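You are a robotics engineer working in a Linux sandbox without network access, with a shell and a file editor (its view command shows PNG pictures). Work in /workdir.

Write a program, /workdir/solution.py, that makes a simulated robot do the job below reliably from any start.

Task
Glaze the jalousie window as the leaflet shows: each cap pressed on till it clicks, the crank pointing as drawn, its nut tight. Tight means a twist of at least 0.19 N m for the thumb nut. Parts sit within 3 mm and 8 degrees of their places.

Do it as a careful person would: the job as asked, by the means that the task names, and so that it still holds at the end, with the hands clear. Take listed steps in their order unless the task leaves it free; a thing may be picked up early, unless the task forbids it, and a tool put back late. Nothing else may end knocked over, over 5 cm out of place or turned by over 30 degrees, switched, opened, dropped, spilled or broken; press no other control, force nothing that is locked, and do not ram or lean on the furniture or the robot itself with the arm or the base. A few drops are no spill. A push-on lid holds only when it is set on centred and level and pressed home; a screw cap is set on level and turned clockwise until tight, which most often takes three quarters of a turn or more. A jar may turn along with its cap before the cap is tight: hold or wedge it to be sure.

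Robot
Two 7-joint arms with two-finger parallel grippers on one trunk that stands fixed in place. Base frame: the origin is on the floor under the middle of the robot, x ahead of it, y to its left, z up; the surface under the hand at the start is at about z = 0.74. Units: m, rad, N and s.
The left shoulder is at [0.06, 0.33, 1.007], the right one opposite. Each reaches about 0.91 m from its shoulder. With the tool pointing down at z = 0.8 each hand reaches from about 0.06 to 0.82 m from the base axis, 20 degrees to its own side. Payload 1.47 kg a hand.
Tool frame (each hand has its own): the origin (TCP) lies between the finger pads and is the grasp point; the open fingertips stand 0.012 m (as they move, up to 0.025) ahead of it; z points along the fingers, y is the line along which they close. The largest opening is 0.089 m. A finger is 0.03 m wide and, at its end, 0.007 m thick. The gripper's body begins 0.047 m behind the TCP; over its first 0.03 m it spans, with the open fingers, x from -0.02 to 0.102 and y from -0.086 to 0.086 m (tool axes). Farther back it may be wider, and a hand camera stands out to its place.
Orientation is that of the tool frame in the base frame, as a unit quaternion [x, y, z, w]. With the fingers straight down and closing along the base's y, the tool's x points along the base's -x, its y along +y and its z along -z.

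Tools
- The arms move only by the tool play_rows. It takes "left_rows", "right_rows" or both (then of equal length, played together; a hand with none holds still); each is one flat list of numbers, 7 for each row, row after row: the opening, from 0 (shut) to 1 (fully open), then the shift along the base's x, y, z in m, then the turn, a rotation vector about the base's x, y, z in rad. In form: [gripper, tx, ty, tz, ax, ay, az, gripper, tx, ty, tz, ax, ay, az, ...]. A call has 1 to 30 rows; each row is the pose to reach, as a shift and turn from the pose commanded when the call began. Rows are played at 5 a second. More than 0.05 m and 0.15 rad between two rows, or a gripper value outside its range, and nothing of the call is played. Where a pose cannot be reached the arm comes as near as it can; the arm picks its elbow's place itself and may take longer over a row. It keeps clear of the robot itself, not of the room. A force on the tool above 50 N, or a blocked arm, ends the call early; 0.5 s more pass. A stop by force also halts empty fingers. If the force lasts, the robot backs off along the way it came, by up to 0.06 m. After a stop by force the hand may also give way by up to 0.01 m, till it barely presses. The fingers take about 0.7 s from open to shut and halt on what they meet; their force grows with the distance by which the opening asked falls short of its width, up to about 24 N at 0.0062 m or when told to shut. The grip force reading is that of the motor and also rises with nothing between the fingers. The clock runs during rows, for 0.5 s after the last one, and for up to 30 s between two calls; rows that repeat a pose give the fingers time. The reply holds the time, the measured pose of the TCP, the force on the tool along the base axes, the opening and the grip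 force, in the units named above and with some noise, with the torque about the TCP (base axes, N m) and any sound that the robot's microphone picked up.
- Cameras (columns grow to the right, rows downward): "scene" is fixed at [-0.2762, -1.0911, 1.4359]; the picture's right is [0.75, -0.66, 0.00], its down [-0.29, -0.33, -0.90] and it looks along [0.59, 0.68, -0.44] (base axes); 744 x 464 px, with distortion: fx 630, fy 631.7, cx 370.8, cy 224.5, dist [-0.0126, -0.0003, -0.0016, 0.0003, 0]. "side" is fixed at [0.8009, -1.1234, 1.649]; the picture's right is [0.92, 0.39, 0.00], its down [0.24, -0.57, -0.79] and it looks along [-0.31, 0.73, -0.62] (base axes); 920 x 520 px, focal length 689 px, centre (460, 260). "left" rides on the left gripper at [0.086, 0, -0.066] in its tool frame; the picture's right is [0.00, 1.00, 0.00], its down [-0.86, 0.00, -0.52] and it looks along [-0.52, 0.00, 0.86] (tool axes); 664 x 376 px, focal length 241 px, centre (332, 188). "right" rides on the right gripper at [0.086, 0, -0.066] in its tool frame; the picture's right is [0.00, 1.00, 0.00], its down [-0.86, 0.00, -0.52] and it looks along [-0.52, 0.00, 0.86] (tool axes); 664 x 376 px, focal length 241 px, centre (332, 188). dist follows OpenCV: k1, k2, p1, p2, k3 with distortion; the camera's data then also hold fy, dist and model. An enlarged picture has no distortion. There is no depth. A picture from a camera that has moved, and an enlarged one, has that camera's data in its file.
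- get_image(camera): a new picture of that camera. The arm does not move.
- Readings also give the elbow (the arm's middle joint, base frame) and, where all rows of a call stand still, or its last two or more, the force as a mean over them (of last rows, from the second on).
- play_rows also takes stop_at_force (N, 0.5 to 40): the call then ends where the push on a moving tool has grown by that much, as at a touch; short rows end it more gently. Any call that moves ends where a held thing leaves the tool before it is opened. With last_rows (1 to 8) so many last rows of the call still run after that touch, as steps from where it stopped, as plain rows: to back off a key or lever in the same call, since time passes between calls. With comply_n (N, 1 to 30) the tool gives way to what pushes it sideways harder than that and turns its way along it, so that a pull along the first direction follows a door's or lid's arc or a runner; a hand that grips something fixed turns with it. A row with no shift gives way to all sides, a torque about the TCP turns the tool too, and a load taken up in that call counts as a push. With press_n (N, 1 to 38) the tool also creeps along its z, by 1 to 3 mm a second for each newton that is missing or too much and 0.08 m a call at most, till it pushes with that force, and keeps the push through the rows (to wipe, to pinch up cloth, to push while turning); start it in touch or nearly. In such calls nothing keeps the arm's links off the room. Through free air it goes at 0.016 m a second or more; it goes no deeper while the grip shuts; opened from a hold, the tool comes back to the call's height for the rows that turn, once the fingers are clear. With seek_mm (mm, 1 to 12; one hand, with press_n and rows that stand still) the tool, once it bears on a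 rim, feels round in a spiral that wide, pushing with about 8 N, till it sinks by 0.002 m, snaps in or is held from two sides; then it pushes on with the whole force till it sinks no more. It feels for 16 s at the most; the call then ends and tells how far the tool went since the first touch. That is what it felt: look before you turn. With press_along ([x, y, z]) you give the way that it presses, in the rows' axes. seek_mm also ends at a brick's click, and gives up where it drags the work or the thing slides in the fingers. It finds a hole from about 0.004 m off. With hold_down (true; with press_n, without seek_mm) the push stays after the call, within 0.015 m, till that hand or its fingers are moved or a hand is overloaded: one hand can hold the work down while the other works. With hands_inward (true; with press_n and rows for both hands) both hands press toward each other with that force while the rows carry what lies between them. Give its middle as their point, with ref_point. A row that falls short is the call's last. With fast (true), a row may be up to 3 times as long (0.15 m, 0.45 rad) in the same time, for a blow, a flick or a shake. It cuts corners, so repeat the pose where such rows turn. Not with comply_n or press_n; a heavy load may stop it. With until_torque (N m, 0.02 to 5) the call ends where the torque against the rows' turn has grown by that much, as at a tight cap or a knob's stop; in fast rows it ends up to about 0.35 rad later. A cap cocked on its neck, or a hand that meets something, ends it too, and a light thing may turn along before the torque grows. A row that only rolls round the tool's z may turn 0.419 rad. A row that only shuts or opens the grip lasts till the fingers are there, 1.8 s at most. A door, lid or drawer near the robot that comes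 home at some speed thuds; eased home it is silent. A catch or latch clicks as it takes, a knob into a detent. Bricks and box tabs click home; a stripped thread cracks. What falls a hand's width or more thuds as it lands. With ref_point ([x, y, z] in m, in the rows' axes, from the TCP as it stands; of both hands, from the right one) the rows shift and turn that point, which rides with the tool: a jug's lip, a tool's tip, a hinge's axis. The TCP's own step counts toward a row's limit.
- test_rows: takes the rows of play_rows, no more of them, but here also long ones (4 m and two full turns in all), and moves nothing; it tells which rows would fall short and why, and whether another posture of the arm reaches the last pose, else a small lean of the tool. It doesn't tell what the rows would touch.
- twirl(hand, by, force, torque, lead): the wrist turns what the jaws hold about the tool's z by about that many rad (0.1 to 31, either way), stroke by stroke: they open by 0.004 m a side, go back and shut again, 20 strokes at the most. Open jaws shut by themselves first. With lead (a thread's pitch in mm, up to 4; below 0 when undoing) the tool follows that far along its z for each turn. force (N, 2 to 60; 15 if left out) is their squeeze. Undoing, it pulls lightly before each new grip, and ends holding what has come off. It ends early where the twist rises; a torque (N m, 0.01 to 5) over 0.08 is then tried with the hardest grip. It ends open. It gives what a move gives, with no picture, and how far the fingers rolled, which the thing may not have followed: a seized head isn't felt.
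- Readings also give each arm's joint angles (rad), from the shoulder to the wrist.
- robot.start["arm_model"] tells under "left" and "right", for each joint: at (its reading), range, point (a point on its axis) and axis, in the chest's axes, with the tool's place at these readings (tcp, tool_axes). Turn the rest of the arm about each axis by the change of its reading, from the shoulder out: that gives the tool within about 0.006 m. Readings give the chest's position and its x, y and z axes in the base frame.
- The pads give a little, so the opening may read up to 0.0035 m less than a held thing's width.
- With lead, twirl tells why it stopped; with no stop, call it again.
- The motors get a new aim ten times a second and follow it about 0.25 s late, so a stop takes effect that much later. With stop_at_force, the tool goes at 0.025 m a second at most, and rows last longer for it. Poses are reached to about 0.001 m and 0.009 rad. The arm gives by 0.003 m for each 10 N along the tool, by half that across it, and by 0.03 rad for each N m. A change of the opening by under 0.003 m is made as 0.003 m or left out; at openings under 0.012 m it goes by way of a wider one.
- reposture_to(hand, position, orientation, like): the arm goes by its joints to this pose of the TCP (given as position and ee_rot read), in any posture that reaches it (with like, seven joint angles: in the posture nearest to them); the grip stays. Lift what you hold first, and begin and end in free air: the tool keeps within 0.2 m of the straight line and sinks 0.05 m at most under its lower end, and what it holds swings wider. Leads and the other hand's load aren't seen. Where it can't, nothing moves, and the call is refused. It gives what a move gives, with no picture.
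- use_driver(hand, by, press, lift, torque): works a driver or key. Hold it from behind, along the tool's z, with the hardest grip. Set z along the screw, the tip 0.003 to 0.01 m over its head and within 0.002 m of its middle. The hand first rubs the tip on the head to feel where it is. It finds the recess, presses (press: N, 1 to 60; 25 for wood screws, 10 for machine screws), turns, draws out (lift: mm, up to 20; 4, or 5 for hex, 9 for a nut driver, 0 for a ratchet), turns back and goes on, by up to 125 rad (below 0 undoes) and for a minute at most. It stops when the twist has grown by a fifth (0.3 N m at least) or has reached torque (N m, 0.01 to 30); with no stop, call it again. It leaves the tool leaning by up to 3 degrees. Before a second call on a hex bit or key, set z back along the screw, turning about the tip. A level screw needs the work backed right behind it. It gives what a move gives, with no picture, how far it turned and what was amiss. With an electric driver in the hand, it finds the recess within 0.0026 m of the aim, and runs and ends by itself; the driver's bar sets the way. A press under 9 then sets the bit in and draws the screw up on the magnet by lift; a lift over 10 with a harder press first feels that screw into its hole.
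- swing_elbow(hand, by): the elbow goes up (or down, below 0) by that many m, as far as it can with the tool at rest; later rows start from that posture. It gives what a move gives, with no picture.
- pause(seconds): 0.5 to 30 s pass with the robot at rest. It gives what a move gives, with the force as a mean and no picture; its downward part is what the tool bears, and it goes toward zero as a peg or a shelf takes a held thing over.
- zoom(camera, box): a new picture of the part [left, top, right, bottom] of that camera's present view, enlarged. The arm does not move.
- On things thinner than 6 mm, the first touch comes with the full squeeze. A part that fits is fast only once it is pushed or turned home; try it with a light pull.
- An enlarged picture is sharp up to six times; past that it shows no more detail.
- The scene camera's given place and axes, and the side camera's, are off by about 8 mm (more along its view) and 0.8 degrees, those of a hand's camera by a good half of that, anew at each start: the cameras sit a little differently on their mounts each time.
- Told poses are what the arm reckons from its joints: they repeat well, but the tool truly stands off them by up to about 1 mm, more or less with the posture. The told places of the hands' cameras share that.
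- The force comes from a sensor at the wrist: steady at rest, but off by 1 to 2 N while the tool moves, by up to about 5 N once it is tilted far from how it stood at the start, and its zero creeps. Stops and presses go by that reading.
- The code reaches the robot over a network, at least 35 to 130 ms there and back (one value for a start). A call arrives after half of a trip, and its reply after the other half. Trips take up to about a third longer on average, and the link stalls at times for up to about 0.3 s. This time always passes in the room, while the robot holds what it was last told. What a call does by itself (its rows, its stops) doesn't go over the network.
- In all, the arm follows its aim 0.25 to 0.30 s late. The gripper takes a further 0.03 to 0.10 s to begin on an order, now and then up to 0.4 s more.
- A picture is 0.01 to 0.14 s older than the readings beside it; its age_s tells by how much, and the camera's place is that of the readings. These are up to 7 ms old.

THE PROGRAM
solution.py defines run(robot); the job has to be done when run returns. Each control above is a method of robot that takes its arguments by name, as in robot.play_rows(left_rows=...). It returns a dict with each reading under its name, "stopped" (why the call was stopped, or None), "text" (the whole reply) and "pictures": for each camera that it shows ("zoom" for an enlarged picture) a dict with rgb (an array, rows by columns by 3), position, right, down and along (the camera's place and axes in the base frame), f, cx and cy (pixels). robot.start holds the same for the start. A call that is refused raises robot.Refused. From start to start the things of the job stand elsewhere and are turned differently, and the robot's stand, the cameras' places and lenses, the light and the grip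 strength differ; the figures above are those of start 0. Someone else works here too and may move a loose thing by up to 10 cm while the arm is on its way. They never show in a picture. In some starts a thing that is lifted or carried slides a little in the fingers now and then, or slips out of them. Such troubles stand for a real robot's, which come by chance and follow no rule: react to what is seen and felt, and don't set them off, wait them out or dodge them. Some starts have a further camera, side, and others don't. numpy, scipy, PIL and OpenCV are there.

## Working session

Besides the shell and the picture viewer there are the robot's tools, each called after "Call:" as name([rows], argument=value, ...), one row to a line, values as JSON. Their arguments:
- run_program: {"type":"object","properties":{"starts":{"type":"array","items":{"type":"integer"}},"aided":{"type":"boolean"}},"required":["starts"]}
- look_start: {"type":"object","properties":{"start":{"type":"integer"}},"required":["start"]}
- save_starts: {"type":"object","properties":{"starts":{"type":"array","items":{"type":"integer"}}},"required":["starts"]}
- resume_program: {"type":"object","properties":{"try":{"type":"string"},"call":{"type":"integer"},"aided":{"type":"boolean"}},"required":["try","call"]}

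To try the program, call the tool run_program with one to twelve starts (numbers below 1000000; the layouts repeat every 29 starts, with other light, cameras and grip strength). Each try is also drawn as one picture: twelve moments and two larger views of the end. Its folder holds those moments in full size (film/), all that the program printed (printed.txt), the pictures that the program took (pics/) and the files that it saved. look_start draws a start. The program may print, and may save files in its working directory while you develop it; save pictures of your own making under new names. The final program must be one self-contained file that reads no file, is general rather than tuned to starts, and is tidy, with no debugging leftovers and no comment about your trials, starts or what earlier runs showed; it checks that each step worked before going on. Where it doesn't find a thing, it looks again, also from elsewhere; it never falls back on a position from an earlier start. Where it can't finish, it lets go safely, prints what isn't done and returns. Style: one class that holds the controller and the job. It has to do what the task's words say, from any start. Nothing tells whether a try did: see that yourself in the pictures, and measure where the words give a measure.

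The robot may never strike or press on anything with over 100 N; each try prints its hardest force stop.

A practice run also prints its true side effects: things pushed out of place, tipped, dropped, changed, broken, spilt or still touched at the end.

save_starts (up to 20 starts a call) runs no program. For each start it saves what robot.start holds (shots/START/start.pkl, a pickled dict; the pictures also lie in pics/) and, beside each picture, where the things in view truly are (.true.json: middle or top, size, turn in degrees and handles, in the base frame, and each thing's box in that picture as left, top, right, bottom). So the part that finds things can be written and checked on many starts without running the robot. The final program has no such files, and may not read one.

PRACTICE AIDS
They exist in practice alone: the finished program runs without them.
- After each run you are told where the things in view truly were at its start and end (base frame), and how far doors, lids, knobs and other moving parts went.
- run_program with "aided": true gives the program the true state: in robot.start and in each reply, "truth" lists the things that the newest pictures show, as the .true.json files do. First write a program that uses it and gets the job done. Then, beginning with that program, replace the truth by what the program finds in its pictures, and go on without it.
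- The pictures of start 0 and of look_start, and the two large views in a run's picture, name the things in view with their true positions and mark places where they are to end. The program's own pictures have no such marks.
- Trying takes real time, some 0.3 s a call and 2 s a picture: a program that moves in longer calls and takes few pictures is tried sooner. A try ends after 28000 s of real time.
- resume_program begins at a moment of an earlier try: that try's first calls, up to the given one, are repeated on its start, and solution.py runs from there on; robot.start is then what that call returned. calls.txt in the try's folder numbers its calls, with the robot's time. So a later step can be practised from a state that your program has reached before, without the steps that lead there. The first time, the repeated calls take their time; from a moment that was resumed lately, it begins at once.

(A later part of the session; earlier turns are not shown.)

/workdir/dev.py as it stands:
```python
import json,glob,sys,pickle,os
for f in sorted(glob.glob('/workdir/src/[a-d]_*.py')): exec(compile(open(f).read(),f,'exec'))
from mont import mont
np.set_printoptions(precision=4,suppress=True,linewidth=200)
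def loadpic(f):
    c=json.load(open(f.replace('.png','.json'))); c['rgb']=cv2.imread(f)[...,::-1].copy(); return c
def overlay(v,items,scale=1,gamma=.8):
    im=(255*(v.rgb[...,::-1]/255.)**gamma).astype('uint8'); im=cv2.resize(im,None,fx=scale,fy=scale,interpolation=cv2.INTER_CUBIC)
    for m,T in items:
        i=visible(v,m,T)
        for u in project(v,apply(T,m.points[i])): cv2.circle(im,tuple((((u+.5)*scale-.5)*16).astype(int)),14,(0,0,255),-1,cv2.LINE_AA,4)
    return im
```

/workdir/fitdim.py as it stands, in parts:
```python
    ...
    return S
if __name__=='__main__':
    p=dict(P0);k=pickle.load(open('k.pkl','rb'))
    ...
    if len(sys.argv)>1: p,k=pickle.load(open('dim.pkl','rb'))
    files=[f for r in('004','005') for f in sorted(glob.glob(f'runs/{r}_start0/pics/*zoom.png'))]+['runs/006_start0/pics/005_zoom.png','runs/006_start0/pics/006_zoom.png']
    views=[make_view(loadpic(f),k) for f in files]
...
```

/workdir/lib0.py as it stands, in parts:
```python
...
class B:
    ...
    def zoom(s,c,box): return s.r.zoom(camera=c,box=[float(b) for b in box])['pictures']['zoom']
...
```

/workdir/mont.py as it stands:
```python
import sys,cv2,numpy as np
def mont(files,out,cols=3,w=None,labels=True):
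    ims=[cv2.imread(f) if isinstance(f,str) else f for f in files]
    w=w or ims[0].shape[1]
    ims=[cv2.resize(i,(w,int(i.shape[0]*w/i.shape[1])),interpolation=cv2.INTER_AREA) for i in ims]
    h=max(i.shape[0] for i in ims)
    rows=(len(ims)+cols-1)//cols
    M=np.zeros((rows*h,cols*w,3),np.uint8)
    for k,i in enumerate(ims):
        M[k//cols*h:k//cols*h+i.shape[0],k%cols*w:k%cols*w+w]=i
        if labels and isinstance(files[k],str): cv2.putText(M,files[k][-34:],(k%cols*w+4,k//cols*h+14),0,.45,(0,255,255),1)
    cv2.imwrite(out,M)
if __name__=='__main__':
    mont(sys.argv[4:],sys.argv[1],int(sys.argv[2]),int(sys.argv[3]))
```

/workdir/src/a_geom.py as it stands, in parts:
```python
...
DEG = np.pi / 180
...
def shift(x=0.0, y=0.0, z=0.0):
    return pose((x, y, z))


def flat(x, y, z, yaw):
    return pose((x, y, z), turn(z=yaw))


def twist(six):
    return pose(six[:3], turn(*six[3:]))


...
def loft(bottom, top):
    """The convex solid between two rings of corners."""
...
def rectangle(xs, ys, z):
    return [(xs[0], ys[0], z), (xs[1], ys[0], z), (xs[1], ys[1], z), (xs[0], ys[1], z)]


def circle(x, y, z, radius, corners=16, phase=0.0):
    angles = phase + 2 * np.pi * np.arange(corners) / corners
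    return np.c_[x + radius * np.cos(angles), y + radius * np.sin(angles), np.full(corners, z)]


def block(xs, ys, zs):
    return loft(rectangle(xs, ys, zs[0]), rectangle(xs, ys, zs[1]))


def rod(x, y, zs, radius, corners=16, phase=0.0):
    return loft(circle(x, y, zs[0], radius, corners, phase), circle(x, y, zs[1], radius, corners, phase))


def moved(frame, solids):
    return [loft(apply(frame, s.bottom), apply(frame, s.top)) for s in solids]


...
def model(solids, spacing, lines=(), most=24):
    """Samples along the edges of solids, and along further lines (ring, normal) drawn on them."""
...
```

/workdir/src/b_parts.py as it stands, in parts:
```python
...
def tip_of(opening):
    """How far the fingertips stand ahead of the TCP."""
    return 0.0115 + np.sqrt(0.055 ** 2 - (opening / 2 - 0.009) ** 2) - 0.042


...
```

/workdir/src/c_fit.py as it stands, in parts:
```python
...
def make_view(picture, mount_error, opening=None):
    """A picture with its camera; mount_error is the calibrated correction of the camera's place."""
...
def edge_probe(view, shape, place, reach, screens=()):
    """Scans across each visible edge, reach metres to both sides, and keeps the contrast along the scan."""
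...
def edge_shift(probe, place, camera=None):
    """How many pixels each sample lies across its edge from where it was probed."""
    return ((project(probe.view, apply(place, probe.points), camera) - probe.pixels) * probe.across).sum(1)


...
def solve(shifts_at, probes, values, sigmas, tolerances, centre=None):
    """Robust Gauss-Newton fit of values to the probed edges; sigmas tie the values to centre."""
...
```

Call:
run_program(starts=[0,1,4,7,11,14])

```text
start 0: the program ran to its end; ended at 35 s after 38 calls; force stops 0; side effects: none; picture: runs/007_start0/film.png
truly, at the start (base frame, m): green slat middle [0.49, 0.353, 0.798], turned -105.0 degrees; green slat middle [0.47, 0.276, 0.798], turned -105.0 degrees; frosted slat middle [0.501, 0.392, 0.798], turned -105.0 degrees; frosted slat middle [0.48, 0.315, 0.798], turned -105.0 degrees; window crank middle [0.346, -0.29, 0.757], turned -8.0 degrees; clip cap middle [0.43, -0.058, 0.748], turned -169.0 degrees; clip cap middle [0.469, 0.018, 0.748], turned 69.0 degrees; clip cap middle [0.664, -0.385, 0.748], turned 147.0 degrees; clip cap middle [0.573, -0.29, 0.748], turned 19.0 degrees; clip cap middle [0.378, -0.396, 0.748], turned -85.0 degrees; clip cap middle [0.525, -0.263, 0.748], turned -26.0 degrees; clip cap middle [0.518, -0.022, 0.748], turned -7.0 degrees; clip cap middle [0.642, -0.029, 0.748], turned -114.0 degrees; thumb nut middle [0.545, -0.528, 0.747], turned -17.0 degrees; slat holder middle [0.485, 0.334, 0.76], turned -105.0 degrees
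truly, at the end (base frame, m): green slat middle [0.49, 0.353, 0.798], turned -105.0 degrees; green slat middle [0.47, 0.276, 0.798], turned -105.0 degrees; frosted slat middle [0.501, 0.392, 0.798], turned -105.0 degrees; frosted slat middle [0.48, 0.315, 0.798], turned -105.0 degrees; window crank middle [0.346, -0.29, 0.757], turned -8.0 degrees; clip cap middle [0.43, -0.058, 0.748], turned -169.0 degrees; clip cap middle [0.469, 0.018, 0.748], turned 69.0 degrees; clip cap middle [0.664, -0.385, 0.748], turned 147.0 degrees; clip cap middle [0.573, -0.29, 0.748], turned 19.0 degrees; clip cap middle [0.378, -0.396, 0.748], turned -85.0 degrees; clip cap middle [0.525, -0.263, 0.748], turned -26.0 degrees; clip cap middle [0.518, -0.022, 0.748], turned -7.0 degrees; clip cap middle [0.642, -0.029, 0.748], turned -114.0 degrees; thumb nut middle [0.545, -0.528, 0.747], turned -17.0 degrees; slat holder middle [0.485, 0.334, 0.76], turned -105.0 degrees; leaflet middle [0.783, 0.003, 0.873], turned -94.0 degrees
34.7 59.39256405830383

start 1: the program ran to its end; ended at 35 s after 38 calls; force stops 0; side effects: none; picture: runs/007_start1/film.png
truly, at the start (base frame, m): green slat middle [0.559, 0.49, 0.798], turned -113.0 degrees; green slat middle [0.527, 0.417, 0.798], turned -113.0 degrees; frosted slat middle [0.575, 0.527, 0.798], turned -113.0 degrees; frosted slat middle [0.543, 0.454, 0.798], turned -113.0 degrees; window crank middle [0.465, 0.207, 0.757], turned 173.0 degrees; clip cap middle [0.413, -0.024, 0.748], turned 153.0 degrees; clip cap middle [0.662, -0.294, 0.748], turned -124.0 degrees; clip cap middle [0.506, 0.081, 0.748], turned 70.0 degrees; clip cap middle [0.31, -0.155, 0.748], turned 55.0 degrees; clip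 cap middle [0.442, -0.219, 0.748], turned 173.0 degrees; clip cap middle [0.586, -0.181, 0.748], turned -4.0 degrees; clip cap middle [0.569, -0.002, 0.748], turned -89.0 degrees; clip cap middle [0.684, -0.249, 0.748], turned 158.0 degrees; thumb nut middle [0.302, -0.234, 0.747], turned -103.0 degrees; slat holder middle [0.551, 0.472, 0.76], turned -113.0 degrees; leaflet middle [0.794, 0.127, 0.873], turned -88.0 degrees
truly, at the end (base frame, m): green slat middle [0.559, 0.49, 0.798], turned -113.0 degrees; green slat middle [0.527, 0.417, 0.798], turned -113.0 degrees; frosted slat middle [0.575, 0.527, 0.798], turned -113.0 degrees; frosted slat middle [0.543, 0.454, 0.798], turned -113.0 degrees; window crank middle [0.465, 0.207, 0.757], turned 173.0 degrees; clip cap middle [0.413, -0.024, 0.748], turned 153.0 degrees; clip cap middle [0.662, -0.294, 0.748], turned -124.0 degrees; clip cap middle [0.506, 0.081, 0.748], turned 70.0 degrees; clip cap middle [0.31, -0.155, 0.748], turned 55.0 degrees; clip cap middle [0.442, -0.219, 0.748], turned 173.0 degrees; clip cap middle [0.586, -0.181, 0.748], turned -4.0 degrees; clip cap middle [0.569, -0.002, 0.748], turned -89.0 degrees; clip cap middle [0.684, -0.249, 0.748], turned 158.0 degrees; thumb nut middle [0.302, -0.234, 0.747], turned -103.0 degrees; slat holder middle [0.551, 0.472, 0.76], turned -113.0 degrees; leaflet middle [0.794, 0.127, 0.873], turned -88.0 degrees
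35.3 56.86841082572937

start 4: the program ran to its end; ended at 24 s after 20 calls; force stops 0; side effects: none; picture: runs/007_start4/film.png
truly, at the start (base frame, m): green slat middle [0.66, 0.47, 0.798], turned -93.0 degrees; green slat middle [0.656, 0.39, 0.798], turned -93.0 degrees; frosted slat middle [0.661, 0.51, 0.798], turned -93.0 degrees; frosted slat middle [0.658, 0.43, 0.798], turned -93.0 degrees; window crank middle [0.611, 0.045, 0.757], turned 28.0 degrees; clip cap middle [0.508, -0.305, 0.748], turned 171.0 degrees; clip cap middle [0.463, -0.381, 0.748], turned 136.0 degrees; clip cap middle [0.606, -0.18, 0.748], turned -83.0 degrees; clip cap middle [0.552, -0.081, 0.748], turned -101.0 degrees; clip cap middle [0.558, -0.239, 0.748], turned 145.0 degrees; clip cap middle [0.482, -0.172, 0.748], turned 81.0 degrees; clip cap middle [0.677, -0.358, 0.748], turned 73.0 degrees; clip cap middle [0.567, -0.468, 0.748], turned 87.0 degrees; thumb nut middle [0.666, -0.079, 0.747], turned 85.0 degrees
truly, at the end (base frame, m): green slat middle [0.66, 0.47, 0.798], turned -93.0 degrees; green slat middle [0.656, 0.39, 0.798], turned -93.0 degrees; frosted slat middle [0.661, 0.51, 0.798], turned -93.0 degrees; frosted slat middle [0.658, 0.43, 0.798], turned -93.0 degrees; window crank middle [0.611, 0.045, 0.757], turned 28.0 degrees; clip cap middle [0.508, -0.305, 0.748], turned 171.0 degrees; clip cap middle [0.463, -0.381, 0.748], turned 136.0 degrees; clip cap middle [0.606, -0.18, 0.748], turned -83.0 degrees; clip cap middle [0.552, -0.081, 0.748], turned -101.0 degrees; clip cap middle [0.558, -0.239, 0.748], turned 145.0 degrees; clip cap middle [0.482, -0.172, 0.748], turned 81.0 degrees; clip cap middle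 [0.677, -0.358, 0.748], turned 73.0 degrees; clip cap middle [0.567, -0.468, 0.748], turned 87.0 degrees; thumb nut middle [0.666, -0.079, 0.747], turned 85.0 degrees; slat holder middle [0.659, 0.45, 0.76], turned -93.0 degrees; leaflet middle [0.915, 0.139, 0.873], turned -95.0 degrees
24.2 37.22032141685486

start 7: the program ran to its end; ended at 26 s after 20 calls; force stops 0; side effects: none; picture: runs/007_start7/film.png
truly, at the start (base frame, m): green slat middle [0.402, 0.341, 0.798], turned -91.0 degrees; green slat middle [0.4, 0.261, 0.798], turned -91.0 degrees; frosted slat middle [0.402, 0.381, 0.798], turned -91.0 degrees; frosted slat middle [0.401, 0.301, 0.798], turned -91.0 degrees; window crank middle [0.657, -0.53, 0.757], turned 31.0 degrees; clip cap middle [0.443, 0.079, 0.748], turned 159.0 degrees; clip cap middle [0.671, -0.107, 0.748], turned -128.0 degrees; clip cap middle [0.45, -0.374, 0.748], turned 130.0 degrees; clip cap middle [0.595, -0.369, 0.748], turned -164.0 degrees; clip cap middle [0.615, -0.227, 0.748], turned 170.0 degrees; clip cap middle [0.528, -0.519, 0.748], turned -109.0 degrees; clip cap middle [0.385, -0.253, 0.748], turned -15.0 degrees; clip cap middle [0.659, -0.3, 0.748], turned 102.0 degrees; thumb nut middle [0.463, -0.156, 0.747], turned 120.0 degrees; slat holder middle [0.401, 0.321, 0.76], turned -91.0 degrees
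truly, at the end (base frame, m): green slat middle [0.402, 0.341, 0.798], turned -91.0 degrees; green slat middle [0.4, 0.261, 0.798], turned -91.0 degrees; frosted slat middle [0.402, 0.381, 0.798], turned -91.0 degrees; frosted slat middle [0.401, 0.301, 0.798], turned -91.0 degrees; window crank middle [0.657, -0.53, 0.757], turned 31.0 degrees; clip cap middle [0.443, 0.079, 0.748], turned 159.0 degrees; clip cap middle [0.671, -0.107, 0.748], turned -128.0 degrees; clip cap middle [0.45, -0.374, 0.748], turned 130.0 degrees; clip cap middle [0.595, -0.369, 0.748], turned -164.0 degrees; clip cap middle [0.615, -0.227, 0.748], turned 170.0 degrees; clip cap middle [0.528, -0.519, 0.748], turned -109.0 degrees; clip cap middle [0.385, -0.253, 0.748], turned -15.0 degrees; clip cap middle [0.659, -0.3, 0.748], turned 102.0 degrees; thumb nut middle [0.463, -0.156, 0.747], turned 120.0 degrees; slat holder middle [0.401, 0.321, 0.76], turned -91.0 degrees; leaflet middle [0.836, 0.026, 0.873], turned -82.0 degrees
25.4 39.4517035484314

start 11: the program ran to its end; ended at 24 s after 20 calls; force stops 0; side effects: none; picture: runs/007_start11/film.png
truly, at the start (base frame, m): green slat middle [0.735, 0.32, 0.798], turned -64.0 degrees; green slat middle [0.771, 0.248, 0.798], turned -64.0 degrees; frosted slat middle [0.717, 0.355, 0.798], turned -64.0 degrees; frosted slat middle [0.753, 0.284, 0.798], turned -64.0 degrees; window crank middle [0.568, -0.039, 0.757], turned 50.0 degrees; clip cap middle [0.723, -0.354, 0.748], turned -137.0 degrees; clip cap middle [0.643, -0.093, 0.748], turned -113.0 degrees; clip cap middle [0.484, -0.298, 0.748], turned 179.0 degrees; clip cap middle [0.773, -0.243, 0.748], turned -110.0 degrees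; clip cap middle [0.811, -0.102, 0.748], turned -21.0 degrees; clip cap middle [0.664, -0.587, 0.748], turned 180.0 degrees; clip cap middle [0.693, -0.226, 0.748], turned -163.0 degrees; clip cap middle [0.641, -0.291, 0.748], turned 78.0 degrees; thumb nut middle [0.49, -0.513, 0.747], turned 95.0 degrees
truly, at the end (base frame, m): green slat middle [0.735, 0.32, 0.798], turned -64.0 degrees; green slat middle [0.771, 0.248, 0.798], turned -64.0 degrees; frosted slat middle [0.717, 0.355, 0.798], turned -64.0 degrees; frosted slat middle [0.753, 0.284, 0.798], turned -64.0 degrees; window crank middle [0.568, -0.039, 0.757], turned 50.0 degrees; clip cap middle [0.723, -0.354, 0.748], turned -137.0 degrees; clip cap middle [0.643, -0.093, 0.748], turned -113.0 degrees; clip cap middle [0.484, -0.298, 0.748], turned 179.0 degrees; clip cap middle [0.773, -0.243, 0.748], turned -110.0 degrees; clip cap middle [0.811, -0.102, 0.748], turned -21.0 degrees; clip cap middle [0.664, -0.587, 0.748], turned 180.0 degrees; clip cap middle [0.693, -0.226, 0.748], turned -163.0 degrees; clip cap middle [0.641, -0.291, 0.748], turned 78.0 degrees; thumb nut middle [0.49, -0.513, 0.747], turned 95.0 degrees; slat holder middle [0.744, 0.302, 0.76], turned -64.0 degrees; leaflet middle [0.988, -0.118, 0.873], turned -87.0 degrees
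24.2 38.16188287734985

start 14: the program ran to its end; ended at 24 s after 20 calls; force stops 0; side effects: none; picture: runs/007_start14/film.png
truly, at the start (base frame, m): green slat middle [0.698, 0.407, 0.798], turned -125.0 degrees; green slat middle [0.652, 0.342, 0.798], turned -125.0 degrees; frosted slat middle [0.721, 0.44, 0.798], turned -125.0 degrees; frosted slat middle [0.675, 0.375, 0.798], turned -125.0 degrees; window crank middle [0.792, -0.158, 0.757], turned 144.0 degrees; clip cap middle [0.65, -0.325, 0.748], turned 49.0 degrees; clip cap middle [0.706, -0.26, 0.748], turned -97.0 degrees; clip cap middle [0.765, -0.415, 0.748], turned -35.0 degrees; clip cap middle [0.513, -0.344, 0.748], turned -58.0 degrees; clip cap middle [0.585, 0.066, 0.748], turned -85.0 degrees; clip cap middle [0.695, -0.091, 0.748], turned 106.0 degrees; clip cap middle [0.659, -0.035, 0.748], turned 136.0 degrees; clip cap middle [0.555, -0.259, 0.748], turned -139.0 degrees; thumb nut middle [0.603, -0.138, 0.747], turned 70.0 degrees
truly, at the end (base frame, m): green slat middle [0.698, 0.407, 0.798], turned -125.0 degrees; green slat middle [0.652, 0.342, 0.798], turned -125.0 degrees; frosted slat middle [0.721, 0.44, 0.798], turned -125.0 degrees; frosted slat middle [0.675, 0.375, 0.798], turned -125.0 degrees; window crank middle [0.792, -0.158, 0.757], turned 144.0 degrees; clip cap middle [0.65, -0.325, 0.748], turned 49.0 degrees; clip cap middle [0.706, -0.26, 0.748], turned -97.0 degrees; clip cap middle [0.765, -0.415, 0.748], turned -35.0 degrees; clip cap middle [0.513, -0.344, 0.748], turned -58.0 degrees; clip cap middle [0.585, 0.066, 0.748], turned -85.0 degrees; clip cap middle [0.695, -0.091, 0.748], turned 106.0 degrees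; clip cap middle [0.659, -0.035, 0.748], turned 136.0 degrees; clip cap middle [0.555, -0.259, 0.748], turned -139.0 degrees; thumb nut middle [0.603, -0.138, 0.747], turned 70.0 degrees; slat holder middle [0.686, 0.391, 0.76], turned -125.0 degrees; leaflet middle [0.951, 0.084, 0.873], turned -88.0 degrees
23.6 40.51988339424133
```

```bash
cd /workdir; ls runs
```

```text
002_start0
003_start0
004_start0
005_start0
006_start0
007_start0
007_start1
007_start11
007_start14
007_start4
007_start7
```

```bash
cd /workdir; cat >> dev.py <<'E'
def view_of(d,k=np.zeros(6)):
    t=d['told'];return make_view(dict(rgb=d['rgb'],position=t[:3,3],right=t[:3,0],down=t[:3,1],along=t[:3,2],f=d['f'],cx=d['centre'][0]+.5,cy=d['centre'][1]+.5),k,d['opening'])
def loadlog(r): return pickle.load(open(f'/workdir/runs/{r}/log.pkl','rb'))
def bgr(d,g=1.): return (255*(d['rgb'][...,::-1]/255.)**g).astype('uint8')
E
python3 - <<'E'
from dev import *
L=loadlog('007_start0');f=[d for t,h,d in L if t=='finger']
print([d['opening'] for d in f])
mont([bgr(f[i],.55) for i in(7,9)]+[bgr([d for t,h,d in loadlog(r) if t=='finger'][-1],.55) for r in('007_start4','007_start7')],'v/a.png',2,664)
ims=[]
for r in(1,4,14):
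    L=loadlog(f'007_start{r}');ims+=[bgr([d for t,h,d in L if t=='holder'][0])]+[bgr(d) for t,h,d in L if t=='survey'][:2]
mont(ims,'v/b.png',3,664)
E
```

```text
[0.0888, 0.0888, 0.0599, 0.0599, 0.0348, 0.0348, 0.0888, 0.0888, 0.0599, 0.0599, 0.0348, 0.0348]
```

View /workdir/v/a.png

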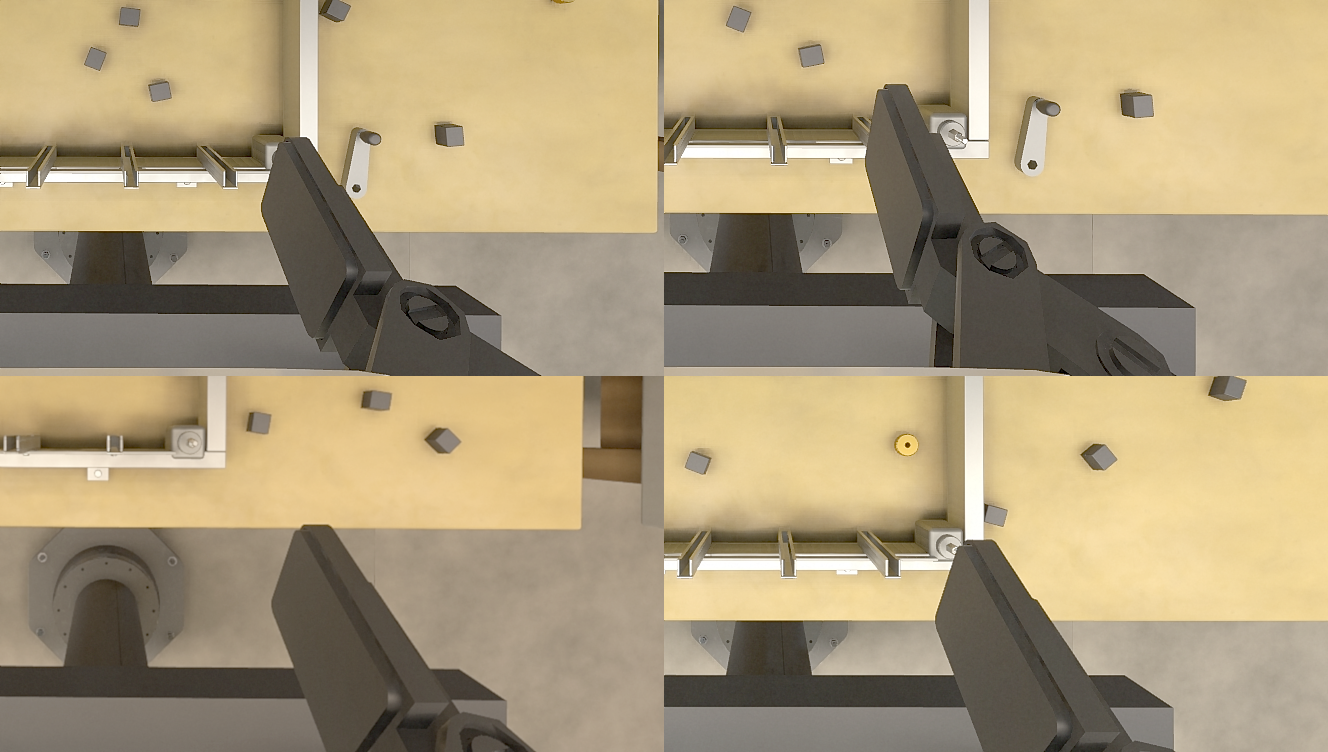

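View /workdir/v/b.png

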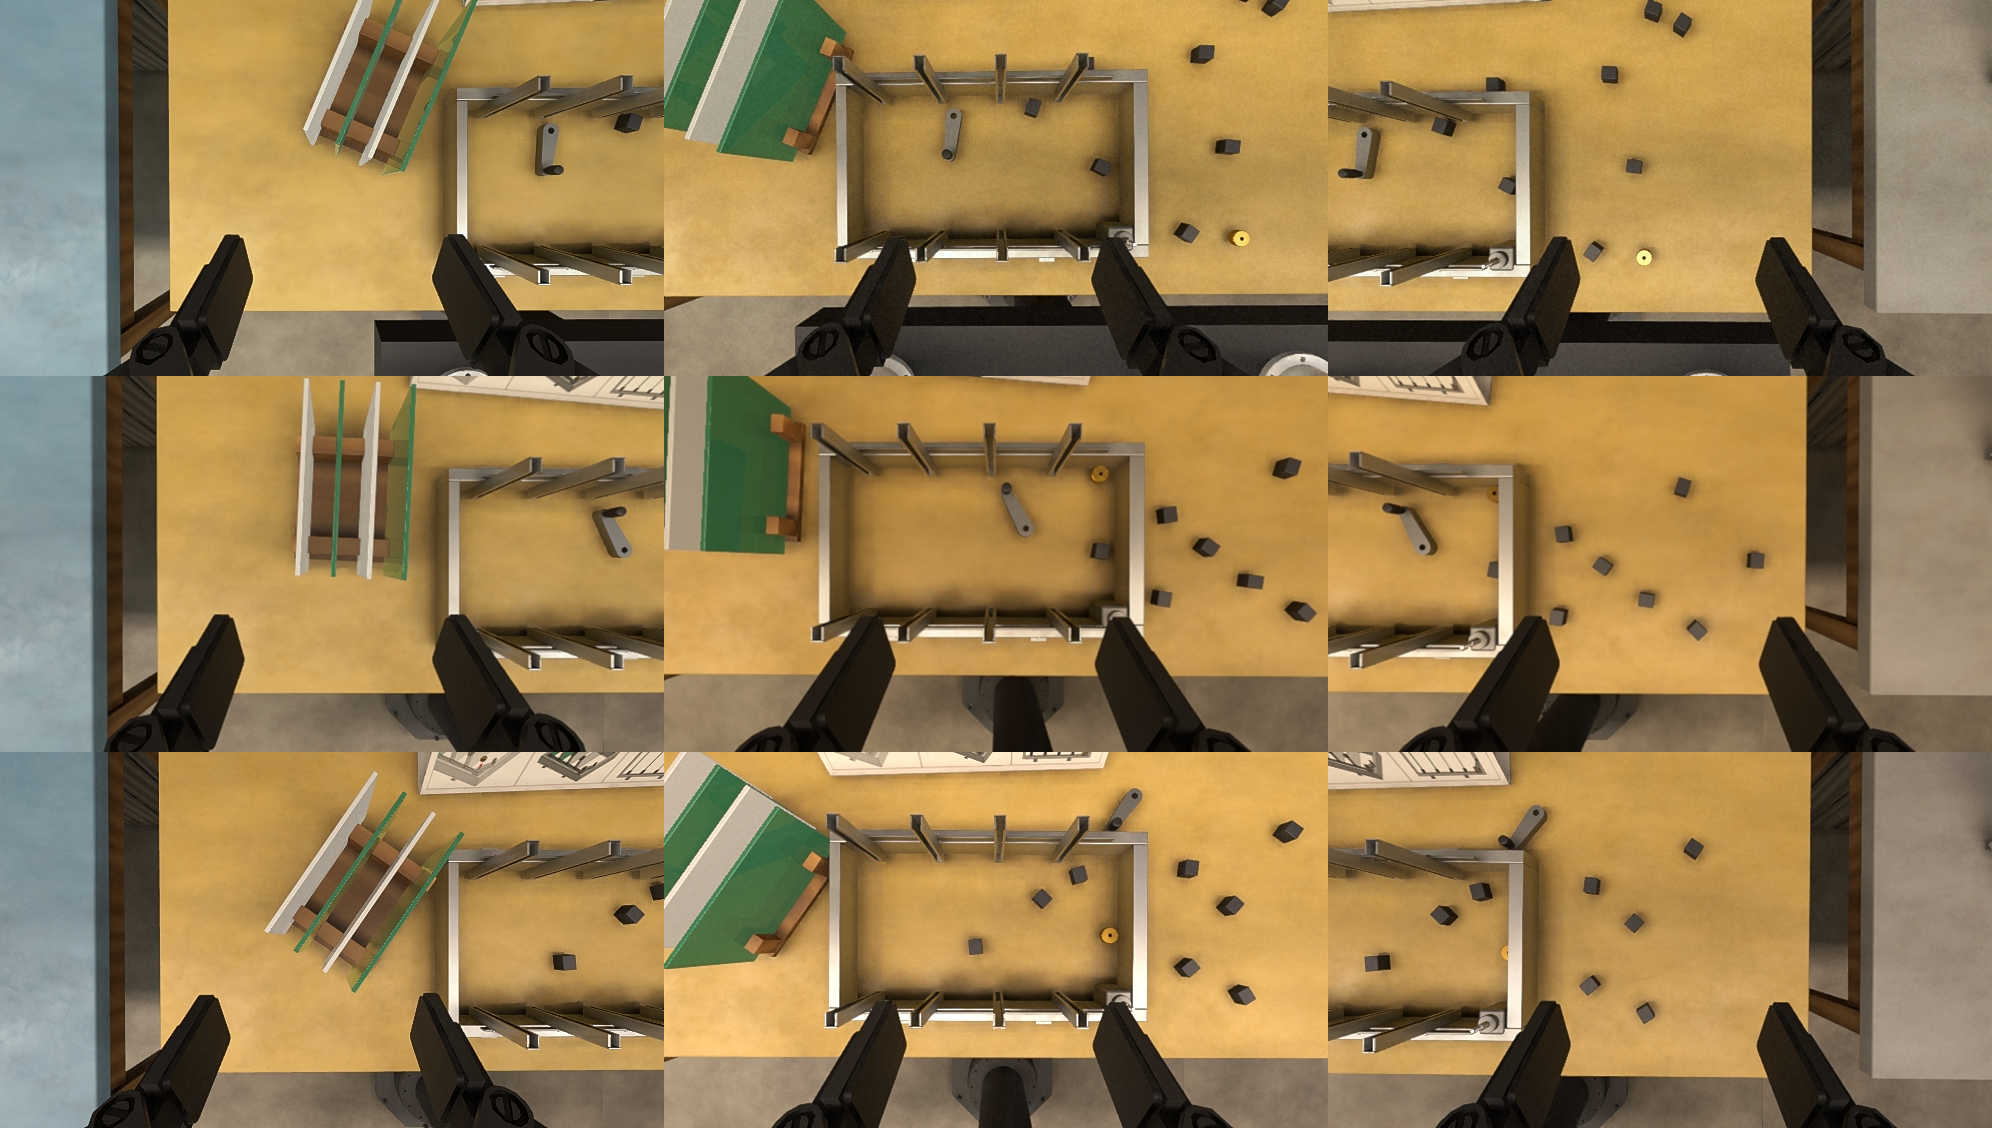

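```bash
cd /workdir; cat > fitfing.py <<'E'
from dev import *
P0=dict(pa=.015,pt=.001,pb=.039,pr=.003,pf=0.,la=.016,lt=.007,lf=0.,lc=.003,lb=.040,ra=.008,rt=.014,rf=.010,by=.011,bz=.046,br=.007,bx=.0175,l0=.002)
def rr(a,z0,z1,r,y,n=3):
    pts=[]
    for cx,cz,a0 in((a-r,z1-r,0),(-a+r,z1-r,90),(-a+r,z0+r,180),(a-r,z0+r,270)):
        pts+=[(cx+r*np.cos(t*DEG),y,cz+r*np.sin(t*DEG)) for t in a0+np.linspace(0,90,n)]
    return pts
def solids(p,w):
    q=Record(**p);S=[];tip=tip_of(w);f=w/2
    for s in(-1,1):
        S+=[loft(*[rr(q.pa,tip-q.pb,tip-q.pt,q.pr,s*(f+y)) for y in(q.pf,q.l0)]),
            loft(*[rr(q.la,tip-q.lb,tip-q.lf,q.lc,s*(f+y)) for y in(q.l0,q.lt)]),
            loft(*[rr(q.ra,tip-.05,tip-q.rf,q.ra*.95,s*(f+y)) for y in(q.lt,q.rt)]),
            loft(*[[(x,s*(f+q.by+q.br*np.cos(t)),tip-q.bz+q.br*np.sin(t)) for t in np.arange(12)*30*DEG] for x in(-q.bx,q.bx)])]
    return S
def bind(S,m):
    C=np.vstack([np.vstack([s.bottom,s.top]) for s in S]);E=[];o=0
    for s in S:
        n=len(s.bottom)
        for i in range(n): j=(i+1)%n;E+=[(o+i,o+j),(o+n+i,o+n+j),(o+j,o+n+j)]
        o+=2*n
    E=np.array(E);A=C[E[:,0]];Dv=C[E[:,1]]-A
    t=np.clip(((m.points[:,None]-A)*Dv).sum(2)/(Dv*Dv).sum(1),0,1);d=np.linalg.norm(m.points[:,None]-A-t[...,None]*Dv,axis=2);e=d.argmin(1)
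    return E[e],t[np.arange(len(e)),e][:,None]
def links(w):
    tip=tip_of(w)
    return [loft(rectangle((-0.0185,0.0185),(s*0.012,s*0.028),-0.076),rectangle((-0.0185,0.0185),(s*(w/2+0.003),s*(w/2+0.019)),tip-0.048)) for s in(-1,1)]+[block((-.03,.03),(-.1,.1),(-.1,tip-.05))]
if __name__=='__main__':
    p=dict(P0);_,k0=pickle.load(open('dim.pkl','rb'));k=k0.copy()
    if len(sys.argv)>1: p=pickle.load(open('fing.pkl','rb'))
    views=[view_of(d,k) for t,h,d in loadlog('007_start0') if t=='finger' and h=='right']
    ws=sorted({v.opening for v in views})
    for reach,tol in([] if len(sys.argv)>1 else [(.003,[.0015,.001]),(.002,[.001,.0005])])+[(.0015,[.0005,.0003]),(.001,[.0003,.0002]),(.001,[.0002])]:
        ms={w:model(solids(p,w),.001,most=40) for w in ws};bs={w:bind(ms[w].solids,ms[w]) for w in ws}
        for v in views: v.camera=v.told@twist(k);v.screens=moved(v.tool,links(v.opening))
        pr=[edge_probe(v,ms[v.opening],v.tool,reach) for v in views];free=list(P0);nq=len(free)
        def sh(x):
            q={f:p[f]+d for f,d in zip(free,x)};P={};o=[]
            for w in ws:
                C=np.vstack([np.vstack([s.bottom,s.top]) for s in solids(q,w)]);E,t=bs[w];P[w]=C[E[:,0]]*(1-t)+C[E[:,1]]*t
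            for a in pr: a.points=P[a.view.opening][a.index];o.append(edge_shift(a,a.view.tool,a.view.told@twist(x[nq:])))
            return o
        x,mer=solve(sh,pr,np.r_[np.zeros(nq),k],[.0003]*nq+[.00003]*3+[.0002]*3,tol,np.r_[np.zeros(nq),k0])
        p={f:p[f]+d for f,d in zip(free,x)};k=x[nq:];print(round(mer,3),k*1e3)
    print({a:round(float(b)*1e3,2) for a,b in p.items()});pickle.dump(p,open('fing.pkl','wb'))
    for v in views: v.camera=v.told@twist(k)
    mont([overlay(v,[(model(solids(p,v.opening),.001,most=40),v.tool)],2,.55)[100:,300:1100] for v in views[1::2]+views[4:5]],'v/a.png',2,800)
E
python3 fitfing.py
```

```text
0.706 [-2.7378 -0.344  -8.4817 -3.6193 -4.7399  3.3222]
0.658 [-2.7206 -0.3443 -8.4818 -3.6169 -4.6494  3.29  ]
0.619 [-2.7073 -0.3432 -8.4811 -3.6175 -4.5793  3.2608]
0.57 [-2.7001 -0.3416 -8.4802 -3.6208 -4.5421  3.2394]
0.573 [-2.7001 -0.3419 -8.4803 -3.6202 -4.5412  3.2407]
{'pa': 14.71, 'pt': 0.78, 'pb': 38.69, 'pr': 2.88, 'pf': 0.14, 'la': 16.16, 'lt': 7.04, 'lf': 0.18, 'lc': 3.09, 'lb': 40.17, 'ra': 7.94, 'rt': 14.11, 'rf': 9.7, 'by': 10.89, 'bz': 46.14, 'br': 6.84, 'bx': 17.34, 'l0': 2.05}
```

View /workdir/v/a.png

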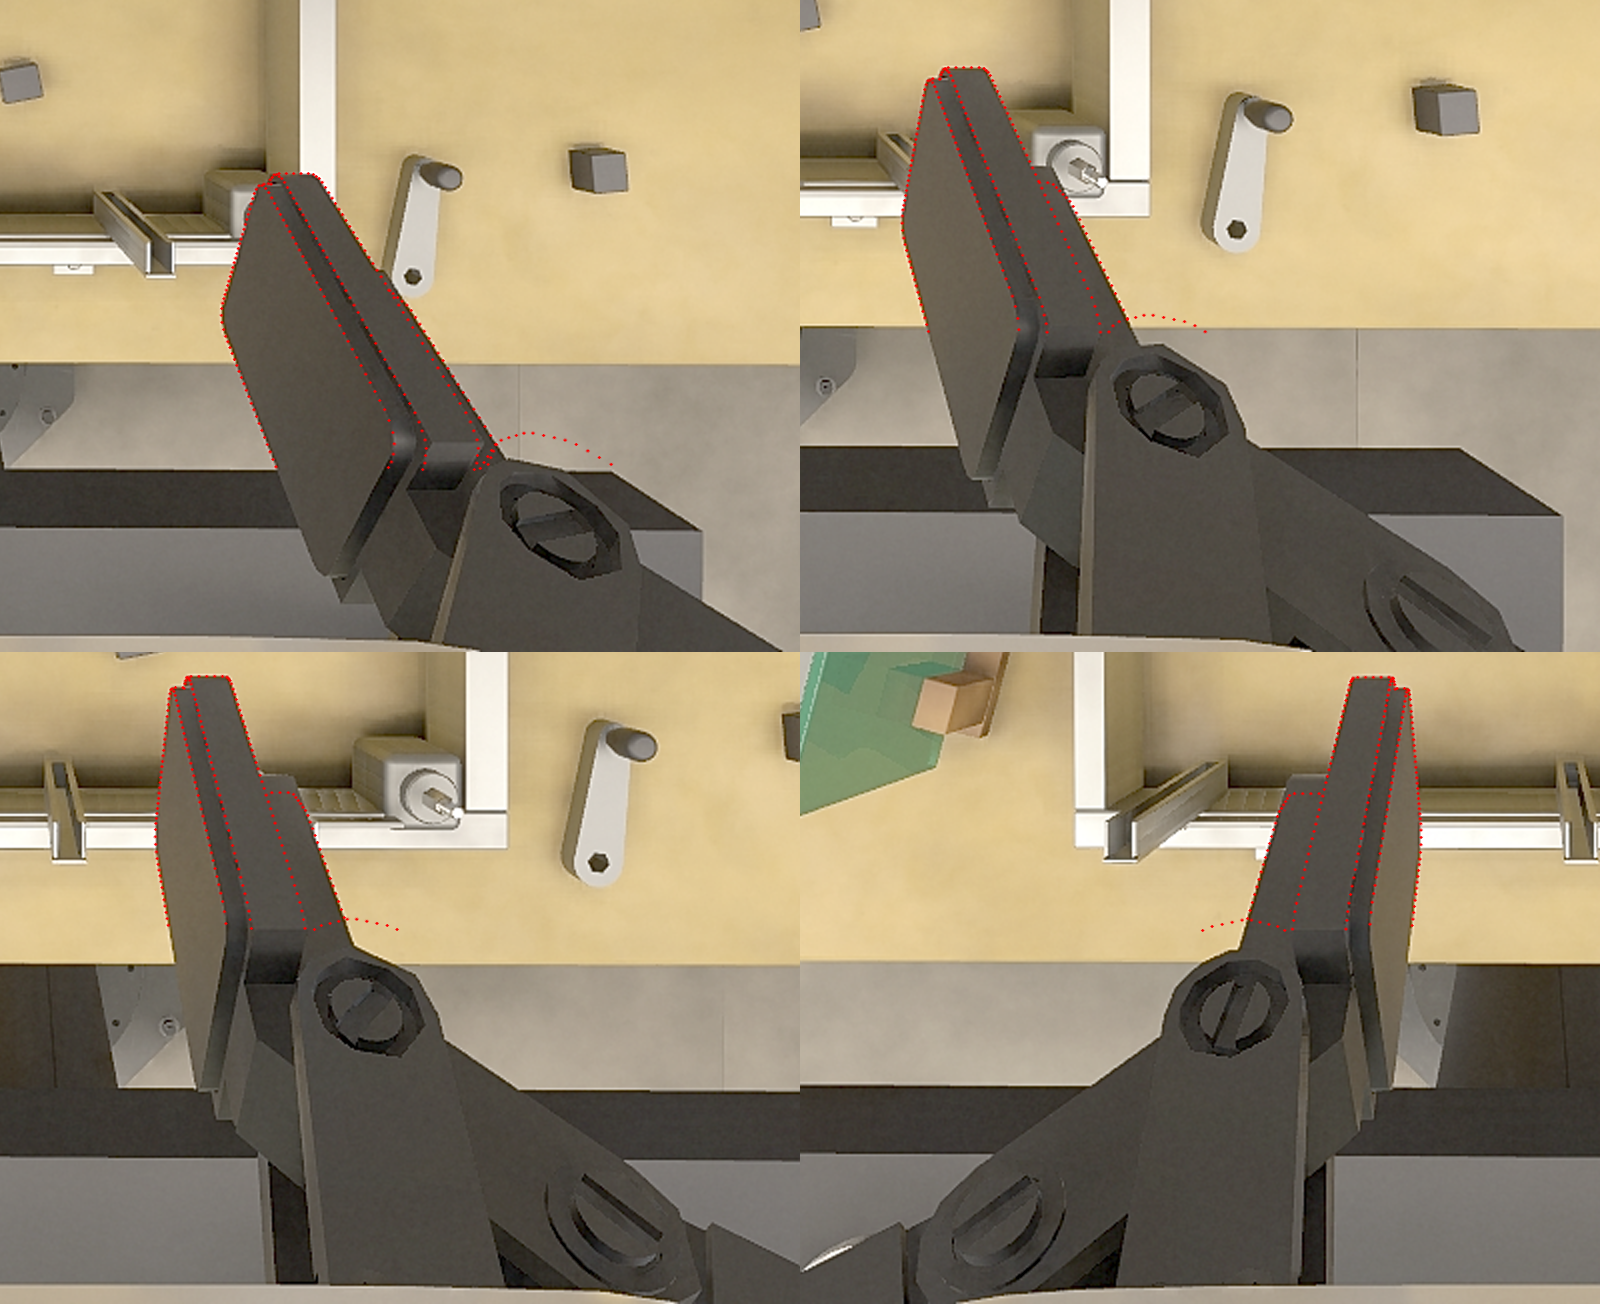

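```bash
cd /workdir; python3 - <<'E'
s=open('fitfing.py').read()
s=s.replace(""",
            loft(*[[(x,s*(f+q.by+q.br*np.cos(t)),tip-q.bz+q.br*np.sin(t)) for t in np.arange(12)*30*DEG] for x in(-q.bx,q.bx)])]""","]").replace("rf=.010,by=.011,bz=.046,br=.007,bx=.0175","rf=.008").replace("lb=.040","lb=.0395").replace("q.ra*.95","q.ra*.9")
open('fitfing.py','w').write(s)
E
python3 fitfing.py | tail -2
cat > fitparts.py <<'E'
from dev import *
from fitfing import bind
_,k=pickle.load(open('dim.pkl','rb'))
F=lambda r,n:f'runs/{r}_start0/pics/{n:03d}_zoom.png'
def cap(q): return [block((-q.a,q.a),(-q.b,q.b),(q.s,q.h)),block((-q.a2,q.a2),(-q.b2,q.b2),(0,q.s))]
def crank(q):
    al=np.arcsin((q.r0-q.r1)/q.L)
    ring=[(q.r0*np.cos(t),q.r0*np.sin(t)) for t in np.linspace(np.pi/2-al,1.5*np.pi+al,11)]+[(q.L+q.r1*np.cos(t),q.r1*np.sin(t)) for t in np.linspace(-np.pi/2+al,np.pi/2-al,7)]
    return [loft([(*r,0) for r in ring],[(*r,q.t) for r in ring]),loft(circle(q.L,0,q.t,q.k0),circle(q.L,0,q.z1,q.k1)),loft(circle(q.L,0,q.z1,q.k1),circle(q.L,0,q.z2,q.k2)),loft(circle(q.L,0,q.z2,q.k2),circle(q.L,0,q.z3,q.k3)),rod(0,0,(q.t+.00015,q.t+.0002),q.hr,6,np.pi/6)]
def nut(q): return [rod(0,0,(0,q.z1),q.r,24),loft(circle(0,0,q.z1,q.r,24),circle(0,0,q.h,q.r1,24)),rod(0,0,(q.h+.00015,q.h+.0002),q.hr,12)]
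allz=[f for r in('004','005') for f in sorted(glob.glob(f'runs/{r}_start0/pics/*zoom.png'))]
jobs=[(cap,dict(a=.0096,b=.0111,a2=.01,b2=.0115,s=.006,h=.017),[(F('006',17),flat(.378,-.396,.74,-85*DEG)),(F('006',5),flat(.43,-.058,.74,-169*DEG)),(allz[31],flat(.43,-.058,.74,-169*DEG)),(allz[39],flat(.642,-.029,.74,-114*DEG))]),
 (crank,dict(r0=.012,r1=.008,L=.06,t=.01,k0=.005,k1=.007,k2=.0075,k3=.005,z1=.018,z2=.031,z3=.034,hr=.0055),[(f,flat(.346,-.29,.74,-8*DEG)@shift(-.028)) for f in(F('006',8),F('006',12),F('004',8),allz[33])]),
 (nut,dict(r=.0123,r1=.0113,z1=.013,h=.014,hr=.0033),[(F('006',14),flat(.545,-.528,.74,0))])]
ims=[]
for fn,p,obs in jobs:
    views=[make_view(loadpic(f),k) for f,_ in obs];e=np.zeros((len(obs),4))
    for reach,tol,sg in[(.003,[.001,.0005],1e-6),(.002,[.0007,.0004],.0004),(.0015,[.0004,.0002],.0004),(.001,[.0002],.0004)]:
        S=fn(Record(**p));m=model(S,.001,most=40);E,t=bind(S,m);free=list(p);nq=len(free)
        pr=[edge_probe(v,m,T@flat(*d),reach) for v,(_,T),d in zip(views,obs,e)]
        def sh(x):
            C=np.vstack([np.vstack([s.bottom,s.top]) for s in fn(Record(**{f:p[f]+d for f,d in zip(free,x)}))]);P=C[E[:,0]]*(1-t)+C[E[:,1]]*t;o=[]
            for a,(_,T),d in zip(pr,obs,x[nq:].reshape(-1,4)): a.points=P[a.index];o.append(edge_shift(a,T@flat(*d)))
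            return o
        x,mer=solve(sh,pr,np.r_[np.zeros(nq),e.ravel()],[sg]*nq+[.002,.002,.0001,.02]*len(obs),tol)
        p={f:p[f]+d for f,d in zip(free,x)};e=x[nq:].reshape(-1,4)
    print(round(mer,2),{a:round(float(b)*1e3,2) for a,b in p.items()},(e*1e3).round(1).tolist())
    m=model(fn(Record(**p)),.001,most=40);ims+=[overlay(v,[(m,T@flat(*d))]) for v,(_,T),d in list(zip(views,obs,e))[:2]]
mont([ims[0],ims[2],ims[3],ims[4]],'v/a.png',2,664)
E
python3 fitparts.py
```

```text
0.61 [-2.699  -0.3419 -8.4803 -3.6192 -4.5356  3.2341]
{'pa': 14.7, 'pt': 0.79, 'pb': 38.7, 'pr': 2.88, 'pf': 0.14, 'la': 16.16, 'lt': 7.04, 'lf': 0.2, 'lc': 3.05, 'lb': 39.76, 'ra': 8.03, 'rt': 14.06, 'rf': 7.3, 'l0': 2.05}Traceback (most recent call last):
  File "/workdir/fitparts.py", line 25, in <module>
    x,mer=solve(sh,pr,np.r_[np.zeros(nq),e.ravel()],[sg]*nq+[.002,.002,.0001,.02]*len(obs),tol)
          ~~~~~^^^^^^^^^^^^^^^^^^^^^^^^^^^^^^^^^^^^^^^^^^^^^^^^^^^^^^^^^^^^^^^^^^^^^^^^^^^^^^^^
  File "/workdir/src/c_fit.py", line 90, in solve
    base = np.concatenate(shifts_at(values))
                          ~~~~~~~~~^^^^^^^^
  File "/workdir/fitparts.py", line 23, in sh
    for a,(_,T),d in zip(pr,obs,x[nq:].reshape(-1,4)): a.points=P[a.index];o.append(edge_shift(a,T@flat(*d)))
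                                                                  ^^^^^^^
AttributeError: 'NoneType' object has no attribute 'index'
```

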